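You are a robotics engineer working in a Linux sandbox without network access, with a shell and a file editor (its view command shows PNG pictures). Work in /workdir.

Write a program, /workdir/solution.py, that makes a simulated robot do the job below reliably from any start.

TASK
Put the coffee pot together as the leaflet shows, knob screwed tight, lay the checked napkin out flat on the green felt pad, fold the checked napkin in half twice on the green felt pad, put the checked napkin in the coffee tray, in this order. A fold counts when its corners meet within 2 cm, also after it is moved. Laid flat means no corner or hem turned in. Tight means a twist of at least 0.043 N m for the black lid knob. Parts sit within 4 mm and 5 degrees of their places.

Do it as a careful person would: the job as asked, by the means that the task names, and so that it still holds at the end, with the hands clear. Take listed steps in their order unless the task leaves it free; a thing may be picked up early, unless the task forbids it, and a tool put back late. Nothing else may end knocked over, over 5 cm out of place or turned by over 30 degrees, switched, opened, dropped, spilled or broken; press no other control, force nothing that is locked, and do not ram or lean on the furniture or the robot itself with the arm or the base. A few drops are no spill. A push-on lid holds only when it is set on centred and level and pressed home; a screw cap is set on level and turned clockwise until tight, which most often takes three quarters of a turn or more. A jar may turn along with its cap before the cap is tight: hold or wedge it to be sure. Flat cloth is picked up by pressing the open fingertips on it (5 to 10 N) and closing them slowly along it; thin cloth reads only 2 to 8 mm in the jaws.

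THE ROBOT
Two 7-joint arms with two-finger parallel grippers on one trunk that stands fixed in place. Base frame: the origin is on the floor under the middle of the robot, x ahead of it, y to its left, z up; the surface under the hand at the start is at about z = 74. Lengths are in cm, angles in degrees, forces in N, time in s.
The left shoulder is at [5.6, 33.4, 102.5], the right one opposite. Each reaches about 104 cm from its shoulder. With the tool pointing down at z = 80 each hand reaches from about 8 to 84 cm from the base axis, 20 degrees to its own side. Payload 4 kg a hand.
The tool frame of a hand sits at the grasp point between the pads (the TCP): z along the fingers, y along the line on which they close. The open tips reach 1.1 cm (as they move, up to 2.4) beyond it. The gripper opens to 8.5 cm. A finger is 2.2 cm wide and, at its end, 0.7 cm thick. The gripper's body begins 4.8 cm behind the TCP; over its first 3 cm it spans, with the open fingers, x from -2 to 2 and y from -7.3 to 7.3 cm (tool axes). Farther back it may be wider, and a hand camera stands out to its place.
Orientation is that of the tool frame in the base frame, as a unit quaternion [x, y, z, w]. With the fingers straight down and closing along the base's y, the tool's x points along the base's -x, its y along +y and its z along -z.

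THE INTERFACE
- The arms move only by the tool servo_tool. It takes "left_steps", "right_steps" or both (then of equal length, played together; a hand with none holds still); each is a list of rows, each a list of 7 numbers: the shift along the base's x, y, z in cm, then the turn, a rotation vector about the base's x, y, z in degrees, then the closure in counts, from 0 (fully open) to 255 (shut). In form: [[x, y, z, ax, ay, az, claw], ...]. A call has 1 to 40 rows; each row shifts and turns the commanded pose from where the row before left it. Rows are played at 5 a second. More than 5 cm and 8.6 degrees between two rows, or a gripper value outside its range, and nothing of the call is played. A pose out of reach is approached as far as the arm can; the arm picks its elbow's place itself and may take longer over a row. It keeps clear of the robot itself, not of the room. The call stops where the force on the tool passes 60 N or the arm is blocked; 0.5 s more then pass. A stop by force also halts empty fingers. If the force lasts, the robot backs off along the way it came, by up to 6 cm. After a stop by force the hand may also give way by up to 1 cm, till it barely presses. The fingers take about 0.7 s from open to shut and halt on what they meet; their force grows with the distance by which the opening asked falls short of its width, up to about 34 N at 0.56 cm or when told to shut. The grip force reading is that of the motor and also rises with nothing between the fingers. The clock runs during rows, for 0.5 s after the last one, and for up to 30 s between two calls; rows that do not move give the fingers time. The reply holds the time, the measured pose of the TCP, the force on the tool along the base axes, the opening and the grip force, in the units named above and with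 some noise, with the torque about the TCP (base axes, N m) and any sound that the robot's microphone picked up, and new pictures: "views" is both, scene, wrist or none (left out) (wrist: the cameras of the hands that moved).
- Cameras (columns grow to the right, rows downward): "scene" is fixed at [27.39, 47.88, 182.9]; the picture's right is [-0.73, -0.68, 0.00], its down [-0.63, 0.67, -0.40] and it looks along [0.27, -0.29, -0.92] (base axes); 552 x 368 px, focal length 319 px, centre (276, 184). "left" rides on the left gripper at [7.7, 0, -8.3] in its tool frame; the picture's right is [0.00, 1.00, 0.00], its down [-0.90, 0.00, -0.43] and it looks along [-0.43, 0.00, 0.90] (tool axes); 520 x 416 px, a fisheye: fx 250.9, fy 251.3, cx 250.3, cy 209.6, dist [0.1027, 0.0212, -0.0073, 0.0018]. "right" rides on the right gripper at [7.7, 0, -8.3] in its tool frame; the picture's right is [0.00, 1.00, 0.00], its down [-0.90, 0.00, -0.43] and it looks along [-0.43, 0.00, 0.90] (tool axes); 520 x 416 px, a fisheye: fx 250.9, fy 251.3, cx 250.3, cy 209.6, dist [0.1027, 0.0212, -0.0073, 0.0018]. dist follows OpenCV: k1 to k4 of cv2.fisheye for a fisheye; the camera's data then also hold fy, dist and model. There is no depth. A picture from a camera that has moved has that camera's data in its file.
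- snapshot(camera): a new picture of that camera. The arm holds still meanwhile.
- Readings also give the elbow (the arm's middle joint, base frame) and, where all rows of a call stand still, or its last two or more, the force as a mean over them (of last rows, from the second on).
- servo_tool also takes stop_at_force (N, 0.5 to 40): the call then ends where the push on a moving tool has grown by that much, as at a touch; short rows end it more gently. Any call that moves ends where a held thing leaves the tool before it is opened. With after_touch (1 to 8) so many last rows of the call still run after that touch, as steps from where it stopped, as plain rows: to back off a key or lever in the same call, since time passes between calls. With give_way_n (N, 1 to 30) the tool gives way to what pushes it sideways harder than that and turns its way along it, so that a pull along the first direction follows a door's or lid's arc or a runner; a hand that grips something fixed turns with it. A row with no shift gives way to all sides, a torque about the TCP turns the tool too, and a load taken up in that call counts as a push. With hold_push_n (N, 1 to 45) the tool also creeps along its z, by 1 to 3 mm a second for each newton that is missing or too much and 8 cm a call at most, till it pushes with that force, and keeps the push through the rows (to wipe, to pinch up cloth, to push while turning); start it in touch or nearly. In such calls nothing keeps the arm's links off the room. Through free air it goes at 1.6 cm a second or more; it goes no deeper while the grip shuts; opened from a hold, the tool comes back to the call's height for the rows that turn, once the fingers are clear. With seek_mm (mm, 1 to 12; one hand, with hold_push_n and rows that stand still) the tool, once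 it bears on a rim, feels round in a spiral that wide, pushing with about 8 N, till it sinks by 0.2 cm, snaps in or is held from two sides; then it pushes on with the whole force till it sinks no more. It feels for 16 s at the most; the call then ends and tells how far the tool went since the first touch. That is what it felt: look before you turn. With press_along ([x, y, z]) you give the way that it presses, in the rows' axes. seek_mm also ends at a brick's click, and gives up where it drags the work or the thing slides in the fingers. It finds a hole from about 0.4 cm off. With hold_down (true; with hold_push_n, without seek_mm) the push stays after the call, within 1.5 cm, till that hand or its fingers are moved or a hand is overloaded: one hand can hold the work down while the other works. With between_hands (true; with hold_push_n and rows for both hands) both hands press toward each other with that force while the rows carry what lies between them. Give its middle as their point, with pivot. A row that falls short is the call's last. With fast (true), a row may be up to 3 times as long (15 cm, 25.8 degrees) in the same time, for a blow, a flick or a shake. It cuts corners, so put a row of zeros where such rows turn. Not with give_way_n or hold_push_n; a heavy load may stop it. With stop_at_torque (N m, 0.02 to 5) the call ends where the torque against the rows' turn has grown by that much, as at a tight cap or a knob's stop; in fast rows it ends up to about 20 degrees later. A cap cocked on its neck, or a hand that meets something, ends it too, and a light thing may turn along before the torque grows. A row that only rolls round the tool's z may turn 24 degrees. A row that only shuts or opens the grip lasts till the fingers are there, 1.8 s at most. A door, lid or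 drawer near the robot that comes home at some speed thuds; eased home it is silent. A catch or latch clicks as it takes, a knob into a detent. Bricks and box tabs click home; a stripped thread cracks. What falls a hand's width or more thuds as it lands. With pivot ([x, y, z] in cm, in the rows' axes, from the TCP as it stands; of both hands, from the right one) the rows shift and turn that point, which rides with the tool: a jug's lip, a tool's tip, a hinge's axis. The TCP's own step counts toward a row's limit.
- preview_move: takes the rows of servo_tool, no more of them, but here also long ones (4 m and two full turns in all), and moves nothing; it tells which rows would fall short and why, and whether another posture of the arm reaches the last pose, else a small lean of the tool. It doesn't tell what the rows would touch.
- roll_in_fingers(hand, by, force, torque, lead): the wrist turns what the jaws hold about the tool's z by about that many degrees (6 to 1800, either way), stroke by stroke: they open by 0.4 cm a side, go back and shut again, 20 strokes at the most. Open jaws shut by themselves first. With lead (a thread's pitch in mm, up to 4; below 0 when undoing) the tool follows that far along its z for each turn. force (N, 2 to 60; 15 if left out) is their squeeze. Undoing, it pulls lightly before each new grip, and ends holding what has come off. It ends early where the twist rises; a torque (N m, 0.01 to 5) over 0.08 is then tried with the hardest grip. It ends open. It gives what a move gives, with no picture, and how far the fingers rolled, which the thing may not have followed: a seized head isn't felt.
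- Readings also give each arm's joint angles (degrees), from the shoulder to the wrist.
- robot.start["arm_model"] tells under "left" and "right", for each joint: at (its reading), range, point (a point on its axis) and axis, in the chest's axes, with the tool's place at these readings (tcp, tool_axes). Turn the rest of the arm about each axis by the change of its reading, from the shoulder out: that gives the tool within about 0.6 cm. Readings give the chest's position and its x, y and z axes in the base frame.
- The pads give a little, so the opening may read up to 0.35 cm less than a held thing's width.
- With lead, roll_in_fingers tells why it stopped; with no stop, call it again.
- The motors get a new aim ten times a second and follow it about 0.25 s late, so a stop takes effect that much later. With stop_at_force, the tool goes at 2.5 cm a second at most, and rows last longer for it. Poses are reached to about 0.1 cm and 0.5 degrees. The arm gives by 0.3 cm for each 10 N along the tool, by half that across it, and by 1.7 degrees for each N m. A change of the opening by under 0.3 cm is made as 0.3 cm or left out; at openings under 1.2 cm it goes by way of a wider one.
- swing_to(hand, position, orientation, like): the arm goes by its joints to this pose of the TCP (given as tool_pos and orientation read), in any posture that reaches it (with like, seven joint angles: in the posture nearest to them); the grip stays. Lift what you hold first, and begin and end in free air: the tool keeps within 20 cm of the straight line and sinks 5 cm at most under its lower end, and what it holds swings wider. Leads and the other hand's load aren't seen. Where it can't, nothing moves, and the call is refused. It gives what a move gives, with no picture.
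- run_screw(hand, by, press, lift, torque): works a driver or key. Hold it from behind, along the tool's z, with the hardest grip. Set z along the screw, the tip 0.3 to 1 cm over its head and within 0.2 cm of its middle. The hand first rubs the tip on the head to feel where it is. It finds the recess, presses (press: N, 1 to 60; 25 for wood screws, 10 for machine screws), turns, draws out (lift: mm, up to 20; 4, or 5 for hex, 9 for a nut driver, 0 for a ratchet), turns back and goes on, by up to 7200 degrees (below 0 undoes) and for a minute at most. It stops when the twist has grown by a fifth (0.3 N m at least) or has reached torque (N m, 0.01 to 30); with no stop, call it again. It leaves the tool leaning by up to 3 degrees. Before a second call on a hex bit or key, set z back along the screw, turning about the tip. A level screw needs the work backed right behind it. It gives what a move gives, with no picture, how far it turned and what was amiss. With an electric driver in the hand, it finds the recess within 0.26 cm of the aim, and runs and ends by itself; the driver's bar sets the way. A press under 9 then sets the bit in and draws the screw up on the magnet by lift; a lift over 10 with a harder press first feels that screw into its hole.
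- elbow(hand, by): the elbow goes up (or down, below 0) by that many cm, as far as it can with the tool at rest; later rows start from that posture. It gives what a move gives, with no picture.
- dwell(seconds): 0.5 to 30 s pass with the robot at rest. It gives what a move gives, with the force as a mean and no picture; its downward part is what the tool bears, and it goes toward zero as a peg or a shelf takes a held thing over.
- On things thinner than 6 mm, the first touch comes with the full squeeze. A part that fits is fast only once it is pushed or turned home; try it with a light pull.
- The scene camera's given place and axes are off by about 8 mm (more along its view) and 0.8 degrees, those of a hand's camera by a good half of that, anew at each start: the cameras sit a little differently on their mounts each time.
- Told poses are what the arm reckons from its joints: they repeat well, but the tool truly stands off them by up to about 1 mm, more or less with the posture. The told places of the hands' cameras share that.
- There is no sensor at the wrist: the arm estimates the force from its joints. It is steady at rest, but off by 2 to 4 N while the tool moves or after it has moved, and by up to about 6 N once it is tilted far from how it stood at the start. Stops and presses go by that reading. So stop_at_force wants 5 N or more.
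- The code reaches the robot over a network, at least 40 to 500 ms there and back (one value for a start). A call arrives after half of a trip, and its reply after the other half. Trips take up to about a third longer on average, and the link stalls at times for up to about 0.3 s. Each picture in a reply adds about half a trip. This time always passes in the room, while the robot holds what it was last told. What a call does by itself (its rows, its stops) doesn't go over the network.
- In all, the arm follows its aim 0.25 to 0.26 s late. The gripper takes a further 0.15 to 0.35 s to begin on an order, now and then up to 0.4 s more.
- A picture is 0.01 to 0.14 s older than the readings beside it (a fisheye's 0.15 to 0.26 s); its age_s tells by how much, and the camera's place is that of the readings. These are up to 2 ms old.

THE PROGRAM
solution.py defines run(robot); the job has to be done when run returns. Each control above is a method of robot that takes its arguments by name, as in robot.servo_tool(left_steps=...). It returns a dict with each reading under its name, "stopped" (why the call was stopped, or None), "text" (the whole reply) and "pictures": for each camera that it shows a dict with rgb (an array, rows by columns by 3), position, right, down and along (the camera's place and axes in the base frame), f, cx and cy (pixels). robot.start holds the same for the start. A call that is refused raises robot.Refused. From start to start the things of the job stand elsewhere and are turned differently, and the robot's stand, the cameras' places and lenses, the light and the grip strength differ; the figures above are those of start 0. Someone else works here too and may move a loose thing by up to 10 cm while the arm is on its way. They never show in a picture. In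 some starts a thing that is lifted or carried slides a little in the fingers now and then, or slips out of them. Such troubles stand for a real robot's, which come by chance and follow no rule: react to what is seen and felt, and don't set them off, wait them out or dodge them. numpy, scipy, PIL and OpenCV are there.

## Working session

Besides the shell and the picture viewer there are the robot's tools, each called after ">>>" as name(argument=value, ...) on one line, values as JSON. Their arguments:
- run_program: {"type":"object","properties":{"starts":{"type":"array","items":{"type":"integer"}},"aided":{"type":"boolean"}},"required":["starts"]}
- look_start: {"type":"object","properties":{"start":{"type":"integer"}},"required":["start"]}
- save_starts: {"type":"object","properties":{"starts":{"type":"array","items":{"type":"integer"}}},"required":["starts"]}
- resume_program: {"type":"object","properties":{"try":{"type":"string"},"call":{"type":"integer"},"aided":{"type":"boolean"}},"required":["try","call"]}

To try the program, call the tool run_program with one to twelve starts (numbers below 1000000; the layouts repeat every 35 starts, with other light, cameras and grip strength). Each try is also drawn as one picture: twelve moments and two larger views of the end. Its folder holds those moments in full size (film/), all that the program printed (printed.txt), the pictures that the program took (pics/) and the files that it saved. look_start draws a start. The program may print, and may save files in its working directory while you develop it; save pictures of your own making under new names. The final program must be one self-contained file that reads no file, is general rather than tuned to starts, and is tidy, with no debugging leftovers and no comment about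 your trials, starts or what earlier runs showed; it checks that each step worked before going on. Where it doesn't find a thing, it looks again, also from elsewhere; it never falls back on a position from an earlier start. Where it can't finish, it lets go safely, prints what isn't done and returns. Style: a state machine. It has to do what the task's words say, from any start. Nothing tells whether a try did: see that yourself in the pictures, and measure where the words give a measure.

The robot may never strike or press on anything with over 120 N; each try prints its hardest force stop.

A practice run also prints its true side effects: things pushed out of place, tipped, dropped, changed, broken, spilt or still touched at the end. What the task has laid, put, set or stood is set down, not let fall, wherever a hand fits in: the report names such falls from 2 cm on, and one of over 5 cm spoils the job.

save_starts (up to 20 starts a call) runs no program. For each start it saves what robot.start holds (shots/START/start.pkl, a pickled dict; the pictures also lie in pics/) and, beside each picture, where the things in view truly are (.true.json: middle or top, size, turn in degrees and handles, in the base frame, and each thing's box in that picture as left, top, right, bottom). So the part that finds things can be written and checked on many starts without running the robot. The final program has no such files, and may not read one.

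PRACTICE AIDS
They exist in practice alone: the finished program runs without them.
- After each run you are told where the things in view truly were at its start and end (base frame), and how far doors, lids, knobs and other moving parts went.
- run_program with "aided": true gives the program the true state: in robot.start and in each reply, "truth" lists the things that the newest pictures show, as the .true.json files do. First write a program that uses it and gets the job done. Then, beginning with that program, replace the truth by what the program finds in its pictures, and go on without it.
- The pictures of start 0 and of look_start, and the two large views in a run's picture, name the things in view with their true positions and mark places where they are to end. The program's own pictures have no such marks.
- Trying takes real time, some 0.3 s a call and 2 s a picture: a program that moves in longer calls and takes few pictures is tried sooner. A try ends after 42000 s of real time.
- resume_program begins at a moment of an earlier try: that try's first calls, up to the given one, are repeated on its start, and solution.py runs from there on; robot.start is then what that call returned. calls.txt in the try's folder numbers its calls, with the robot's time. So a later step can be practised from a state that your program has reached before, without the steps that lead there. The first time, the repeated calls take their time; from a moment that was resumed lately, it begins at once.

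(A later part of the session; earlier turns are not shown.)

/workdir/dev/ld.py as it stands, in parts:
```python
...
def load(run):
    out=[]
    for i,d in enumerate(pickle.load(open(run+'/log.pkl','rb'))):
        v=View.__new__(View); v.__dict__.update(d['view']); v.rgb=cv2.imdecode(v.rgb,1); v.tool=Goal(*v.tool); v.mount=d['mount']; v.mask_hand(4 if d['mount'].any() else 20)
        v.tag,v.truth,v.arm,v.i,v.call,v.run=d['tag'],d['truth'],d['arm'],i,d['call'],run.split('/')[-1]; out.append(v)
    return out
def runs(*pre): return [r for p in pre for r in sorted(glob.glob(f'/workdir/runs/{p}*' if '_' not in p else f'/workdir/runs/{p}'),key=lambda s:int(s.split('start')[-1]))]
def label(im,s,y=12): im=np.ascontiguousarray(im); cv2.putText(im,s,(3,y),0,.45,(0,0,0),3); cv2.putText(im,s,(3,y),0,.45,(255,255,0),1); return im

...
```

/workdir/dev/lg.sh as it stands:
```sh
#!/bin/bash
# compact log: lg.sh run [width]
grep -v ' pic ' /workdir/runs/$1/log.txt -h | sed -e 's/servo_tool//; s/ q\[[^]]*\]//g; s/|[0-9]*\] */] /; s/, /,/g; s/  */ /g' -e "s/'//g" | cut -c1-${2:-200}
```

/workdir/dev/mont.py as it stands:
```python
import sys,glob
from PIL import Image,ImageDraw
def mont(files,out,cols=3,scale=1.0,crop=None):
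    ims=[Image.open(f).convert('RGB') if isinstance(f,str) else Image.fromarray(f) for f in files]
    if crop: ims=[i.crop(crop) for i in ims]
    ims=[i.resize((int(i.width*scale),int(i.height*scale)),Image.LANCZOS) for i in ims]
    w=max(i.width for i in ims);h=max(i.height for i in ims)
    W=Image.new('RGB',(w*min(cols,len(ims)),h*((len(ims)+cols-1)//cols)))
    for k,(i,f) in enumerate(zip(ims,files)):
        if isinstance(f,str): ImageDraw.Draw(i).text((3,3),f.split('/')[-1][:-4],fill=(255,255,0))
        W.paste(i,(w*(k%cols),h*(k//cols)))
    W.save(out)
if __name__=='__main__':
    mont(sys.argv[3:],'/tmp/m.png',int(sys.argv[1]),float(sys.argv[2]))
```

```bash
cd /workdir; for s in 36 37 40 43; do echo == $s; dev/lg.sh 079_start$s 250 | grep -E 'CLOTH|STATE (smooth|square|lay_|fold|quarter|stow)|FOLD|TRIAL|astray' | tail -$([ $s = 43 ] && echo 44 || echo 20); done
```

```text
== 36
[178] STATE lay_by_two 3
[224] CLOTH area 837.47 open 0.83 [31.31 30.47 29.22 29.78] [0.87 1.91 5.63 0.97] 5.30 [[43.7,7.3,74.5],[72.8,3.4,75.5],[67.1,31.4,74.5],[49.3,36.3,74.1]]
[224] STATE lay_by_two 4
[274] CLOTH area 978.03 open 0.97 [31.01 30.8 30.73 30.71] [0.86 0.59 1.08 0.66] 0.38 [[74.3,1.0,75.9],[44.7,0.2,75.4],[43.1,30.4,74.5],[72.6,29.4,77.6]]
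[274] STATE smooth 1
[308] CLOTH area 984.85 open 0.97 [30.68 30.88 31.06 30.74] [0.41 0.92 0.14 0.16] 1.77 [[77.9,4.7,75.8],[48.0,3.5,75.1],[46.9,34.3,74.5],[78.3,35.2,75.7]]
[308] STATE lay_by_two 5
[361] CLOTH area 986.26 open 0.98 [30.8 30.82 31.14 31.03] [0.49 1.68 0.08 0.49] 0.37 [[42.7,-2.2,74.5],[72.7,-0.8,75.4],[73.4,29.1,75.8],[42.4,28.9,74.5]]
[361] STATE smooth 2
[371] CLOTH area 989.30 open 0.98 [31.06 30.43 31.22 30.67] [0.71 0.26 0.27 0.38] 0.43 [[44.7,-4.1,74.5],[75.7,-3.6,75.1],[75.5,27.4,75.7],[44.2,27.0,74.5]]
[371] STATE square_up 1
[388] CLOTH area 989.48 open 0.99 [30.53 30.79 31.29 31. ] [0.57 0.49 0.08 0.47] 0.56 [[42.2,-1.9,74.5],[72.7,-1.6,75.1],[73.1,29.1,75.6],[41.8,29.1,74.5]]
[388] STATE fold 1
[390] FOLD0 gaps 43.78 hems [30.63 30.77 31.32 31.01] miss [0.56 0.58 0.15 0.5 ] 0.61 [[42.2 -1.9 74.5] [72.7 -1.6 75.1] [73.1 29.1 75.6] [41.8 29.1 74.5]]
[408] astray [[ 0.04 -0.02] [ 0.31 0.04]] [[35.01 28.23] [35.06 -2.73]] [[35.4 -2.4 73.3] [65.9 -2.4 75.1] [66.5 28.3 75.6] [35.2 28.7 73.9]]
[424] astray [[0.07 0.03] [0.08 0.09]] [[35.04 28.28] [34.82 -2.68]] [[35.5 -2.3 72.9] [65.7 -2.6 75.1] [66.4 28.2 75.6] [35.2 28.7 73.9]]
[437] TRIAL in [7.69,7.52] [[35.5 -2.3 72.9] [65.7 -2.6 75.1] [66.4 28.2 75.6] [35.2 28.7 73.9]]
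[442] TRIAL up [2.24,2.16] [[36. -2.4 75.2] [65.7 -2.6 75.1] [66.4 28.2 75.6] [35.3 28.4 75.9]]
[446] TRIAL shut [0.15,0.0] [[35.7 -2.4 72.9] [65.7 -2.6 75.1] [66.4 28.2 75.6] [35.2 28.4 75.8]]
[487] FOLD0 gaps 40.62 hems [24.33 30.9 27.51 31.04] miss [0.65 0.47 0.57 0.41] 1.71 [[41.8 -2.4 74.5] [65.8 -2.7 75.1] [69.5 27.3 75.3] [42. 28.8 74.5]]
== 37
[90] STATE lay_by_two 1
[143] CLOTH area 923.56 open 0.88 [28.95 25.37 31.8 31.7 ] [0.19 0.13 0.78 0.54] 1.36 [[50.3,-8.3,74.5],[76.0,-1.8,76.2],[78.6,22.9,74.5],[47.5,23.0,74.5]]
[143] STATE lay_by_two 2
[194] CLOTH area 1023.77 open 0.98 [31.72 31.73 31.37 31.34] [1.49 0.04 1.35 0.86] 0.31 [[79.3,-5.1,75.5],[49.8,-3.6,76.2],[48.1,25.6,74.5],[77.9,25.0,75.4]]
[194] STATE smooth 1
[229] CLOTH area 1029.89 open 0.98 [31.79 31.89 31.55 31.23] [0.58 0.15 0.53 0.82] 0.39 [[79.3,-5.1,75.5],[48.9,-4.2,76.1],[48.1,25.6,74.5],[78.9,25.8,75.5]]
[229] STATE fold 1
[232] FOLD0 gaps 43.78 hems [31.77 31.89 31.59 31.23] miss [0.61 0.06 0.53 0.82] 0.40 [[79.3 -5.1 75.5] [48.9 -4.2 76.1] [48.1 25.6 74.5] [78.9 25.8 75.5]]
[252] astray [[0.09 0.23] [0.05 0.08]] [[40.13 23.57] [40.02 -7.81]] [[71.4 -8. 75.4] [40.6 -7. 75.6] [40.6 23.1 74. ] [71.4 22.7 75.5]]
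[266] TRIAL in [7.52,7.52] [[71.4 -8. 75.4] [40.6 -7. 75.6] [40.6 23.1 74. ] [71.4 22.7 75.5]]
[272] TRIAL up [2.2,2.2] [[71.4 -8. 75.4] [40.9 -6.9 76. ] [40.8 22.8 75.4] [71.4 22.7 75.5]]
[277] TRIAL shut [0.14,0.14] [[71.4 -8.1 75.4] [40.4 -7.3 75.2] [40.7 22.7 75.5] [71.4 22.7 75.5]]
[287] TRIAL top [[62.41 23.14] [62.43 -8.35]] [[61.8 -8.3 75.4] [53. -7.9 86.4] [52.7 23.1 85.9] [62.1 22.1 75.5]]
[294] TRIAL down [0.14,0.14] [[62. -8.4 74.5] [61.6 -7.9 76.8] [61.3 21.1 77.3] [62.3 22.1 75.4]]
[298] TRIAL out [2.77,2.77] [[62. -8.4 74.5] [62.4 -8.2 74.5] [62.5 22.6 75.3] [62.6 22.2 75.1]]
[314] FOLD1 gaps [0.45 0.46] hems [15.84 31.49 15.84 32.21] miss [0.32 0.34 0.44 0.33] 0.36 [[62. -8.4 74.5] [62.4 -8.2 74.5] [62.5 22.6 75.3] [62.6 22.2 75.1]]
[314] STATE fold_again 1
[316] FOLD1 gaps [0.45 0.46] hems [15.93 31.82 15.9 32.1 ] miss [0.11 0.37 0.43 0.43] 0.36 [[62. -8.4 74.5] [62.4 -8.2 74.5] [62.5 22.6 75.3] [62.6 22.2 75.1]]
[316] STATE quarter_turn 1
[337] FOLD1 gaps [0.41 0.54] hems [29.29 15.87 32.46 15.77] miss [0.14 0.56 0.33 0.56] 0.94 [[49. -1.2 74.5] [49.5 -1.4 74.5] [77.7 1.7 75.2] [77.4 1.5 75. ]]
== 40
[339] CLOTH area 1035.52 open 0.99 [31.74 31.94 31.48 31.55] [0.21 1.01 0.43 0.89] 0.37 [[77.5,19.3,74.8],[77.1,-10.9,75.1],[46.7,-12.6,75.2],[46.5,18.4,74.6]]
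[339] STATE square_up 3
[356] CLOTH area 1033.02 open 0.99 [31.53 31.79 31.75 31.54] [0.26 0.95 0.41 1.06] 0.55 [[77.5,19.4,74.7],[77.0,-10.9,75.1],[46.7,-12.5,75.1],[46.4,18.5,74.6]]
[356] STATE lay_by_two 4
[407] CLOTH area 1038.13 open 0.99 [31.55 32.16 31.45 31.85] [0.95 0.86 2.09 0.46] 0.39 [[47.8,20.7,74.5],[48.2,-9.7,75.4],[78.8,-10.6,74.5],[77.7,18.7,75.6]]
[407] STATE smooth 3
[441] CLOTH area 1043.41 open 0.99 [31.61 32.11 31.44 31.93] [0.83 0.95 0.62 0.49] 0.36 [[47.8,20.7,74.5],[48.0,-9.9,75.3],[78.8,-10.6,74.5],[78.8,19.6,75.4]]
[441] STATE fold 1
[443] FOLD0 gaps 44.05 hems [31.52 32.13 31.48 31.9 ] miss [0.72 0.96 0.6 0.49] 0.36 [[ 47.8 20.7 74.5] [ 48. -9.9 75.3] [ 78.8 -10.6 74.5] [ 78.8 19.6 75.4]]
[460] astray [[0.34 0.16] [0.16 0.28]] [[ 40.03 18.74] [ 39.87 -13.02]] [[ 39.9 18.3 73.9] [ 40.6 -12.2 74.8] [ 71.4 -12.3 74.5] [ 70.9 17.8 75.4]]
[476] astray [[0.12 0.02] [0.08 0.15]] [[ 39.81 18.61] [ 39.78 -13.16]] [[ 39.7 18.1 73.6] [ 40.5 -12.3 74.8] [ 71.3 -12.3 74.5] [ 70.6 17.8 75.4]]
[490] TRIAL in [7.39,7.51] [[ 39.7 18.1 73.6] [ 40.5 -12.3 74.8] [ 71.3 -12.3 74.5] [ 70.6 17.8 75.4]]
[495] TRIAL up [2.21,2.21] [[ 39.6 18. 75.1] [ 40.9 -12.3 75.6] [ 71.3 -12.3 74.5] [ 70.6 17.8 75.4]]
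[498] TRIAL shut [0.17,0.12] [[ 39.6 17.9 75.5] [ 40.6 -12.4 75.3] [ 71.3 -12.3 74.5] [ 70.7 17.8 75.4]]
[507] TRIAL top [[ 62.21 17.61] [ 62.18 -13.75]] [[ 53.2 18.2 85.8] [ 52.5 -13. 86. ] [ 62.2 -12.6 74.5] [ 61.7 17.3 75.4]]
[514] TRIAL down [0.17,0.12] [[ 62.1 15.1 77.6] [ 61.1 -13.1 76.6] [ 62.1 -12.8 74.5] [ 62.8 17.4 75.2]]
[518] TRIAL out [2.76,2.83] [[ 63.1 17.2 76.5] [ 61.7 -13.2 74.5] [ 62.2 -12.9 74.5] [ 62.9 17.3 75. ]]
[532] FOLD1 gaps [0.58 1.52] hems [15.52 31.67 15.65 32.12] miss [0.16 0.51 0.3 0.31] 0.33 [[ 63.1 17.2 76.5] [ 61.7 -13.2 74.5] [ 62.2 -12.9 74.5] [ 62.9 17.3 75. ]]
[532] STATE fold_again 1
[534] FOLD1 gaps [0.58 1.52] hems [15.47 31.57 15.68 32.72] miss [0.06 0.37 0.34 0.25] 0.34 [[ 63.1 17.2 76.5] [ 61.7 -13.2 74.5] [ 62.2 -12.9 74.5] [ 62.9 17.3 75. ]]
== 43
[219] STATE lay_by_two 4
[265] CLOTH area 662.13 open 0.65 [28.25 31.05 32.43 31.11] [ 1.9 15.21 2.68 1.45] 12.01 [[59.0,-14.6,74.5],[72.3,10.1,74.6],[47.6,-5.7,74.5],[64.1,-29.3,74.1]]
[265] STATE lay_by_one 2
[296] CLOTH area 647.39 open 0.63 [28.67 30.48 32.91 30.03] [ 1.72 15.56 3.16 1.28] 12.20 [[59.2,-15.2,74.5],[71.8,9.5,74.5],[48.3,-8.3,74.5],[66.5,-30.3,74.3]]
[296] STATE lay_by_two 5
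[340] CLOTH area 992.54 open 0.96 [31.22 30.64 30.55 30.77] [1.46 0.85 0.66 0.13] 0.88 [[45.7,11.8,74.8],[75.0,9.5,76.6],[75.8,-19.1,75.1],[46.4,-18.0,75.7]]
[340] STATE square_up 1
[358] CLOTH area 972.86 open 0.94 [31.21 30.25 29.36 30.83] [1.6 0.89 0.87 0.09] 0.92 [[43.2,10.3,74.8],[71.1,8.2,76.6],[73.0,-20.4,75.1],[43.6,-19.5,75.7]]
[358] STATE lay_by_two 6
[407] CLOTH area 1011.08 open 0.98 [31.44 31.24 31.1 31.26] [0.8 1.63 0.44 0.43] 0.35 [[73.7,9.4,74.5],[43.0,9.5,74.5],[42.8,-21.5,74.5],[72.7,-20.3,75.4]]
[407] STATE smooth 1
[426] CLOTH area 1018.12 open 0.98 [31.56 31.21 30.97 31.49] [0.79 0.57 0.38 0.4 ] 0.48 [[73.7,9.4,74.5],[43.0,9.5,74.5],[42.8,-21.5,74.5],[73.7,-21.2,75.0]]
[426] STATE fold 1
[428] FOLD0 gaps 43.70 hems [31.68 31.22 30.98 31.41] miss [0.82 0.57 0.37 0.41] 0.47 [[ 73.7 9.4 74.5] [ 43. 9.5 74.5] [ 42.8 -21.5 74.5] [ 73.7 -21.2 75. ]]
[446] astray [[ 0.15 0.06] [-0. -0.04]] [[ 35.09 8.46] [ 34.91 -23.05]] [[ 66. 8.9 74.5] [ 35.6 8.3 73.4] [ 35.8 -22.6 73.9] [ 66.5 -21.5 75. ]]
[461] TRIAL in [7.44,7.39] [[ 66. 8.9 74.5] [ 35.6 8.3 73.4] [ 35.8 -22.6 73.9] [ 66.5 -21.5 75. ]]
[466] TRIAL up [2.24,2.16] [[ 66. 8.9 74.5] [ 35.4 8.2 75.6] [ 35.7 -22.5 75.3] [ 66.5 -21.5 75. ]]
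[470] TRIAL shut [0.15,0.2] [[ 66. 8.9 74.5] [ 35.2 8.1 75.5] [ 35.5 -22.3 75.4] [ 66.5 -21.5 75. ]]
[478] TRIAL top [[ 57.67 8.55] [ 57.62 -22.26]] [[ 57.3 8.4 74.5] [ 48.3 8. 86.4] [ 47.7 -23.2 86. ] [ 57.5 -21.8 75. ]]
[483] TRIAL down [0.15,0.15] [[ 57.7 8.5 74.5] [ 57.2 7.7 77.3] [ 56.7 -22.3 76.8] [ 58. -22. 74.5]]
[486] TRIAL out [2.75,2.75] [[ 57.7 8.5 74.5] [ 57.9 8.6 75.4] [ 57.3 -22.1 76.6] [ 57.7 -21.8 74.6]]
[500] FOLD1 gaps [0.93 2.06] hems [15.59 31.46 15.48 31.99] miss [0.38 0.34 0.15 0.09] 0.41 [[ 57.7 8.5 74.5] [ 57.9 8.6 75.4] [ 57.3 -22.1 76.6] [ 57.7 -21.8 74.6]]
[500] STATE fold_again 1
[502] FOLD1 gaps [0.93 2.06] hems [15.57 31.41 15.52 31.98] miss [0.36 0.32 0.18 0.09] 0.35 [[ 57.7 8.5 74.5] [ 57.9 8.6 75.4] [ 57.3 -22.1 76.6] [ 57.7 -21.8 74.6]]
[502] STATE quarter_turn 1
[521] FOLD1 gaps [0.95 1.99] hems [31.01 15.46 31.88 15.43] miss [0.22 0.24 0.09 0.43] 0.41 [[ 73.2 -13.4 74.5] [ 73.1 -13.7 75.4] [ 42.9 -15. 76.4] [ 43.4 -15.3 74.5]]
[535] astray [[0.48 0.25] [0.52 0.09]] [[ 34.8 -3.65] [ 34.83 -19.43]] [[ 65.9 -19.7 74.5] [ 65.8 -20. 75.4] [ 34.9 -18.7 75.8] [ 35.6 -19.2 74.1]]
[550] TRIAL in [7.52,7.44] [[ 65.9 -19.7 74.5] [ 65.8 -20. 75.4] [ 34.9 -18.7 75.8] [ 35.6 -19.2 74.1]]
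[555] TRIAL up [2.16,2.24] [[ 65.9 -19.7 74.5] [ 65.8 -20. 75.4] [ 35.2 -18.4 76.6] [ 35.6 -18.9 75.4]]
[559] TRIAL shut [0.2,0.2] [[ 65.9 -19.7 74.5] [ 65.8 -20. 75.4] [ 34.8 -19. 75.7] [ 35.4 -18.9 75.6]]
[568] TRIAL top [[ 57.01 -4.37] [ 56.62 -19.85]] [[ 56.4 -19.5 74.5] [ 56.3 -19.8 75.4] [ 46.8 -19.7 86.4] [ 46.8 -19.4 86.3]]
[572] TRIAL down [0.2,0.2] [[ 57. -19.4 74.5] [ 57. -19.7 75.2] [ 55.8 -19.7 77.3] [ 55.8 -19.4 77.1]]
[575] TRIAL out [2.79,2.79] [[ 57. -19.5 74.5] [ 57.1 -19.8 74.8] [ 55.4 -20.5 75.6] [ 56.6 -19.8 75.9]]
[590] FOLD2 gaps 2.18 hems [14.93 16.25 14.6 15.74] miss [0.15 0.73 0.41 0.29] 0.37 [[ 57. -19.5 74.5] [ 57.1 -19.8 74.8] [ 55.4 -20.5 75.6] [ 56.6 -19.8 75.9]]
[590] STATE stow 1
[597] FOLD2 gaps 2.18 hems [14.81 16.32 14.48 15.66] miss [0.03 0.76 0.38 0.21] 0.34 [[ 57. -19.5 74.5] [ 57.1 -19.8 74.8] [ 55.4 -20.5 75.6] [ 56.6 -19.8 75.9]]
[597] STATE quarter_turn 1
[618] FOLD2 gaps 2.11 hems [16.32 14.79 15.62 14.87] miss [0.76 0.59 0.24 0.11] 0.38 [[ 50.3 -13.7 74.5] [ 49.9 -13.8 74.8] [ 49.2 -12.2 75.5] [ 49.8 -13.5 75.8]]
[631] astray [[0.32 0.35] [0.28 0.37]] [[ 34.15 -1.92] [ 34.1 -16.79]] [[ 35.5 -16.3 74. ] [ 35.1 -16.5 74.3] [ 34.2 -15. 74.7] [ 34.9 -16.3 75.1]]
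[642] TRIAL in [2.79,7.44] [[ 35.5 -16.3 74. ] [ 35.1 -16.4 74.3] [ 34.2 -14.9 74.5] [ 34. -14.7 75.3]]
[647] TRIAL up [2.79,2.16] [[ 35.5 -16. 75.7] [ 35.2 -16. 76. ] [ 34.2 -14.7 75.3] [ 34.1 -14.8 76. ]]
[649] TRIAL shut [2.79,0.4] [[ 35.5 -16. 75.6] [ 35. -16. 75.9] [ 34.2 -14.8 74.9] [ 33.9 -15.3 75.4]]
[664] TRIAL towed [2.79,0.33] [[ 90.8 -27. 81.9] [ 91. -27.3 82.2] [ 92.3 -27.9 81.4] [ 92.7 -28.2 81.9]]
[666] TRIAL low [2.79,0.33] [[ 92.1 -26.5 78. ] [ 92.3 -26.8 78.4] [ 93.5 -27.4 77.7] [ 93.9 -27.7 78.2]]
```

```bash
cd /workdir; dev/lg.sh 079_start36 250 | tail -22 | head -14; dev/lg.sh 079_start37 250 | tail -14 | head -9; cat dev/ld.py; cat dev/t_c.py
```

```text
[466] STATE assess 2
[470] #176 |r [44.33,12.67,106.87] F[1.6,1.4,-0.3] T-0.07 g8.48 E-13 
[470] STATE draw_back 1
[472] #178 |r [43.27,2.52,83.01] F[1.1,-0.3,-1.1] T-0.05 g0.0 E-16 
[476] #179 |l [43.54,22.54,82.95] F[-0.1,0.0,1.4] T0.01 g0.0 E29 
[477] #180 |l [43.64,22.66,77.03] F[-0.6,-0.5,1.4] T-0.05 g0.0 E28 |r [43.28,2.58,76.98] F[1.1,0.1,-0.6] T0.25 g0.0 E-14 
[480] #181 {hold_push_n: 7} |l [50.55,22.41,76.89] F[-2.5,-1.2,6.0] T0.11 g0.0 E29 |r [50.16,2.79,76.88] F[-2.5,-0.1,8.9] T0.06 g0.0 E-14 
[481] #182 |l [50.64,22.45,81.59] F[0.9,-1.1,1.2] T-0.05 g0.0 E29 |r [50.23,2.58,81.37] F[0.8,0.8,-1.5] T-0.06 g0.0 E-16 
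[481] STATE assess 3
[484] #183 |l [47.99,51.2,107.96] F[0.7,-1.1,0.1] T-0.12 g8.48 E37 
[487] #184 |r [52.33,12.35,106.86] F[1.6,0.7,-2.6] T-0.02 g8.53 E-11 
[487] FOLD0 gaps 40.62 hems [24.33 30.9 27.51 31.04] miss [0.65 0.47 0.57 0.41] 1.71 [[41.8 -2.4 74.5] [65.8 -2.7 75.1] [69.5 27.3 75.3] [42. 28.8 74.5]]
[487] PRINT the napkin does not lie as it should after 0 folds
[487] STATE spread 2
[333] #116 |r [62.52,8.23,80.15] F[1.4,-1.3,0.2] T0.07 g8.35 E-9 STOP stopped in row 2 (right hand): the held thing left the tool; the commanded pose is now the stopped in row 2 (right hand): the held thing left the tool; the commanded pose is now th
[333] STATE assess 2
[337] #117 |r [56.04,8.21,106.93] F[1.4,-0.3,0.8] T-0.01 g8.39 E-13 
[337] FOLD1 gaps [0.41 0.54] hems [29.29 15.87 32.46 15.77] miss [0.14 0.56 0.33 0.56] 0.94 [[49. -1.2 74.5] [49.5 -1.4 74.5] [77.7 1.7 75.2] [77.4 1.5 75. ]]
[337] PRINT the napkin does not lie as it should after 1 folds
[337] STATE spread 2
[339] #119 |l [48.03,46.26,108.01] F[2.8,0.7,-0.4] T0.07 g4.25 E35 
[341] #120 |l [47.03,46.27,111.95] F[1.5,-0.9,-1.0] T-0.14 g4.25 E35 
[342] #121 |l [47.05,46.26,116.92] F[-0.2,1.0,-1.9] T-0.22 g4.25 E35 
import pickle,glob,sys
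sys.path.insert(0,'/workdir/dev')
import builtins; builtins.note=lambda *a:None
from lib import *
import lib
from mont import mont
np.set_printoptions(precision=2,suppress=True,linewidth=200)
def load(run):
    out=[]
    for i,d in enumerate(pickle.load(open(run+'/log.pkl','rb'))):
        v=View.__new__(View); v.__dict__.update(d['view']); v.rgb=cv2.imdecode(v.rgb,1); v.tool=Goal(*v.tool); v.mount=d['mount']; v.mask_hand(4 if d['mount'].any() else 20)
        v.tag,v.truth,v.arm,v.i,v.call,v.run=d['tag'],d['truth'],d['arm'],i,d['call'],run.split('/')[-1]; out.append(v)
    return out
def runs(*pre): return [r for p in pre for r in sorted(glob.glob(f'/workdir/runs/{p}*' if '_' not in p else f'/workdir/runs/{p}'),key=lambda s:int(s.split('start')[-1]))]
def label(im,s,y=12): im=np.ascontiguousarray(im); cv2.putText(im,s,(3,y),0,.45,(0,0,0),3); cv2.putText(im,s,(3,y),0,.45,(255,255,0),1); return im

def loadcal(run):
    V=load(run); M=pickle.load(open('/workdir/dev/mounts.pkl','rb'))
    for v in V:
        if not v.mount.any(): v.remount(M[run.split('start')[-1],v.arm][0]); v.mask_hand(4)
    return V
def disp(a): return np.ascontiguousarray(np.clip(a,0,255).astype(np.uint8)[::-1,::-1])
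from t_seq import *
V=[v for r in runs(*sys.argv[1:]) for v in load(r)]
T=[v for a in('left','right') for v in V if v.tag=='trial' and v.arm==a]
mont([label(v.rgb[60:400,70:430].copy(),f'{v.arm} {v.call}') for v in T+V[-1:]]+[draw(v,18,.1,outline=False)[0][10:350,:360] for v in V if 'look_at_cloth' in v.tag][-1:],'/workdir/dev/o.png',5,1.0)
```

```bash
cd /workdir/dev; cat > t_pk.py <<'E'
from ld import *
# t_pk.py run:call,call ... : pictures nearest to these calls
ims=[]
for a in sys.argv[1:]:
    r,cs=a.split(':'); V=load(runs(r)[0])
    for c in cs.split(','):
        if c.isdigit(): S=[min(V,key=lambda v:abs(v.call-int(c)))]
        else: lo,hi=map(int,c[1:].split('-')); S=[v for v in V if lo<=v.call<=hi and v.arm[0]==c[0]]
        ims+=[label(v.rgb[:380,50:450].copy(),f'{r[9:]} {v.arm} {v.call}') for v in S]
mont(ims,'/workdir/dev/o.png',4,1.0)
E
python3 t_pk.py 079_start36:r157-185 079_start37:110,118 079_start40:r190-198
```

```text
(no output)
```

View /workdir/dev/o.png

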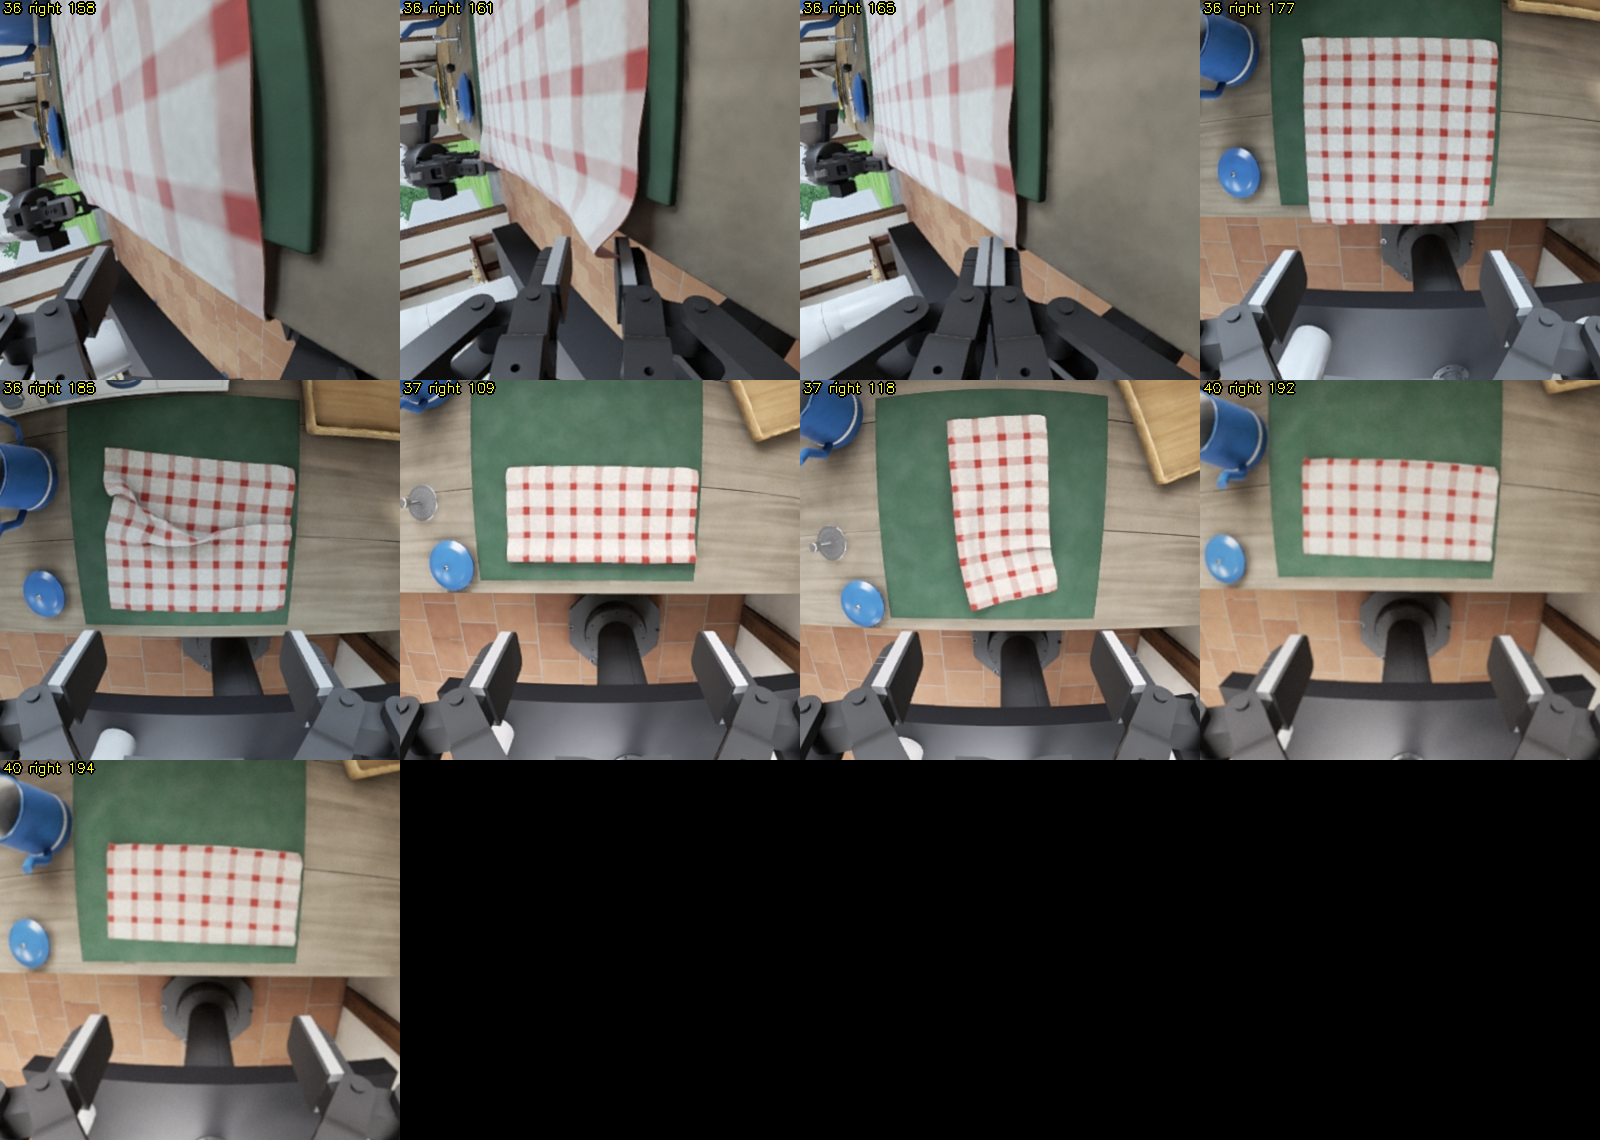

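```bash
cd /workdir; for r in 075 079; do for d in runs/${r}_*; do echo -n "${d:5} "; for f in FOLD1 FOLD2; do grep -m1 "] $f" $d/log.txt | sed 's/.*gaps//; s/\[\[.*//' | tr -s ' ' | tr '\n' '|'; done; echo; done; done; cd dev; python3 t_pk.py 079_start43:r175-183,r222-270
```

```text
075_start11  [0.92 1.12] hems [15.21 31.44 15.67 31.55] miss [0.39 0.14 0.16 0.3 ] 0.41 | 2.05 hems [15.63 15.8 15.37 15.96] miss [0.32 0.76 0.5 0.33] 0.77 |
075_start13  [1.79 1.79] hems [15.79 31.86 15.6 32.37] miss [0.22 0.47 0.91 0.07] 0.43 | 2.25 hems [15.67 15.96 16.27 16.98] miss [0.36 0.73 0.54 0.32] 0.53 |
075_start14  [1.1 2.78] hems [15.43 31.94 17.04 31.66] miss [0.16 0.4 0.76 0.04] 0.68 |
075_start15  [0.7 1.51] hems [15.11 31.14 15.35 31.56] miss [0.4 0.39 0.34 0.22] 0.45 | 1.64 hems [15.39 16.09 15.34 15.79] miss [0.21 0.77 0.3 0.34] 0.22 |
075_start16  [0.83 0.84] hems [15.06 32.24 15.55 31.88] miss [0.09 0.26 0.57 0.42] 0.44 | 1.00 hems [15.5 15.85 15.91 15.76] miss [0.23 0.18 0.46 0.17] 0.30 |
075_start17  [1.16 1.61] hems [15.91 32.17 15.69 32.36] miss [0.46 0.82 0.04 0.44] 0.40 | 1.95 hems [15.86 16.18 16.13 15.8 ] miss [0.3 0.41 0.37 0.61] 0.27 |
075_start18  [0.63 2.03] hems [15.19 31.49 15.65 31.91] miss [0.42 0.46 0.38 0.44] 0.46 | 1.33 hems [15.56 16.03 15.56 15.87] miss [0.14 0.75 0.32 0.4 ] 0.25 |
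075_start19  [0.24 0.81] hems [15.71 31.15 15.56 32.49] miss [0.64 0.18 0.3 0.37] 0.49 | 1.73 hems [15.19 15.84 14.64 16.12] miss [0.52 0.54 0.18 0.2 ] 0.35 |
075_start35  [1.08 1.61] hems [15.6 31.28 15.59 31.81] miss [0.19 0.09 1.09 0.19] 0.72 | 1.24 hems [15.63 15.84 15.98 15.92] miss [0.09 0.52 0.51 0.3 ] 0.31 |
075_start41  [3.15 3.36] hems [16.87 31.83 16.48 31.99] miss [0.28 0.5 0.41 0.2 ] 0.29 | 20.36 hems [15.24 17.54 16.07 17.55] miss [0.2 0.45 0.32 0.56] 0.33 |
075_start42  [0.79 1.14] hems [15.63 31.62 15.59 32.09] miss [0.24 0.18 0.67 0.34] 0.46 | 1.63 hems [15.76 16.4 16.03 16.17] miss [0.36 0.9 0.34 0.24] 0.39 |
075_start8  [0.47 0.59] hems [15.52 31.46 15.19 31.88] miss [0.26 0.62 0.7 0.12] 0.42 | 1.77 hems [15.19 15.88 14.96 16.2 ] miss [0.27 0.57 0.4 0.22] 0.51 |
079_start36 
079_start37  [0.45 0.46] hems [15.84 31.49 15.84 32.21] miss [0.32 0.34 0.44 0.33] 0.36 |
079_start38  [0.22 1.32] hems [15.75 31.89 15.63 32.45] miss [0.46 0.11 0.04 0.09] 0.33 | 1.20 hems [16.2 17.09 15.81 15.95] miss [0.34 0.24 1.16 0.06] 0.21 |
079_start39  [1.3 1.5] hems [15.78 31.84 15.55 31.92] miss [0.17 0.22 0.19 0.1 ] 0.54 | 1.05 hems [15.51 15.47 15.98 15.73] miss [0.38 0.17 0.32 0.28] 0.16 |
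079_start40  [0.58 1.52] hems [15.52 31.67 15.65 32.12] miss [0.16 0.51 0.3 0.31] 0.33 |
079_start43  [0.93 2.06] hems [15.59 31.46 15.48 31.99] miss [0.38 0.34 0.15 0.09] 0.41 | 2.18 hems [14.93 16.25 14.6 15.74] miss [0.15 0.73 0.41 0.29] 0.37 |
079_start46  [0.88 1.36] hems [15.52 31.62 15.51 31.83] miss [0.16 0.83 0.28 0.22] 0.40 | 1.64 hems [15.68 16.26 15.58 16.23] miss [0.22 0.93 0.14 0.37] 0.25 |
079_start48  [0.63 0.64] hems [15.27 31.32 14.97 32. ] miss [0.29 0.36 0.61 0.27] 0.39 | 0.81 hems [15.31 15.3 15.56 15.85] miss [0.08 0.33 0.12 0.41] 0.25 |
079_start49  [1.17 1.46] hems [15.24 31.55 15.76 32.1 ] miss [0.15 0.16 0.53 0.46] 0.52 | 1.44 hems [15.6 16.43 15.88 15.68] miss [0.39 0.31 0.42 0.37] 0.23 |
079_start51 
079_start52  [0.9 0.99] hems [15.52 31.41 15.17 32.12] miss [0.13 0.1 0.36 0.4 ] 0.49 | 0.79 hems [15.45 15.63 15.81 15.72] miss [0.58 0.17 0.6 0.12] 0.87 |
079_start53  [0.41 0.86] hems [15.62 31.59 15.83 32.07] miss [0.28 0.75 0.74 0.33] 0.61 | 1.26 hems [15.53 15.86 15.76 15.52] miss [0.15 0.36 0.51 0.48] 0.15 |
```

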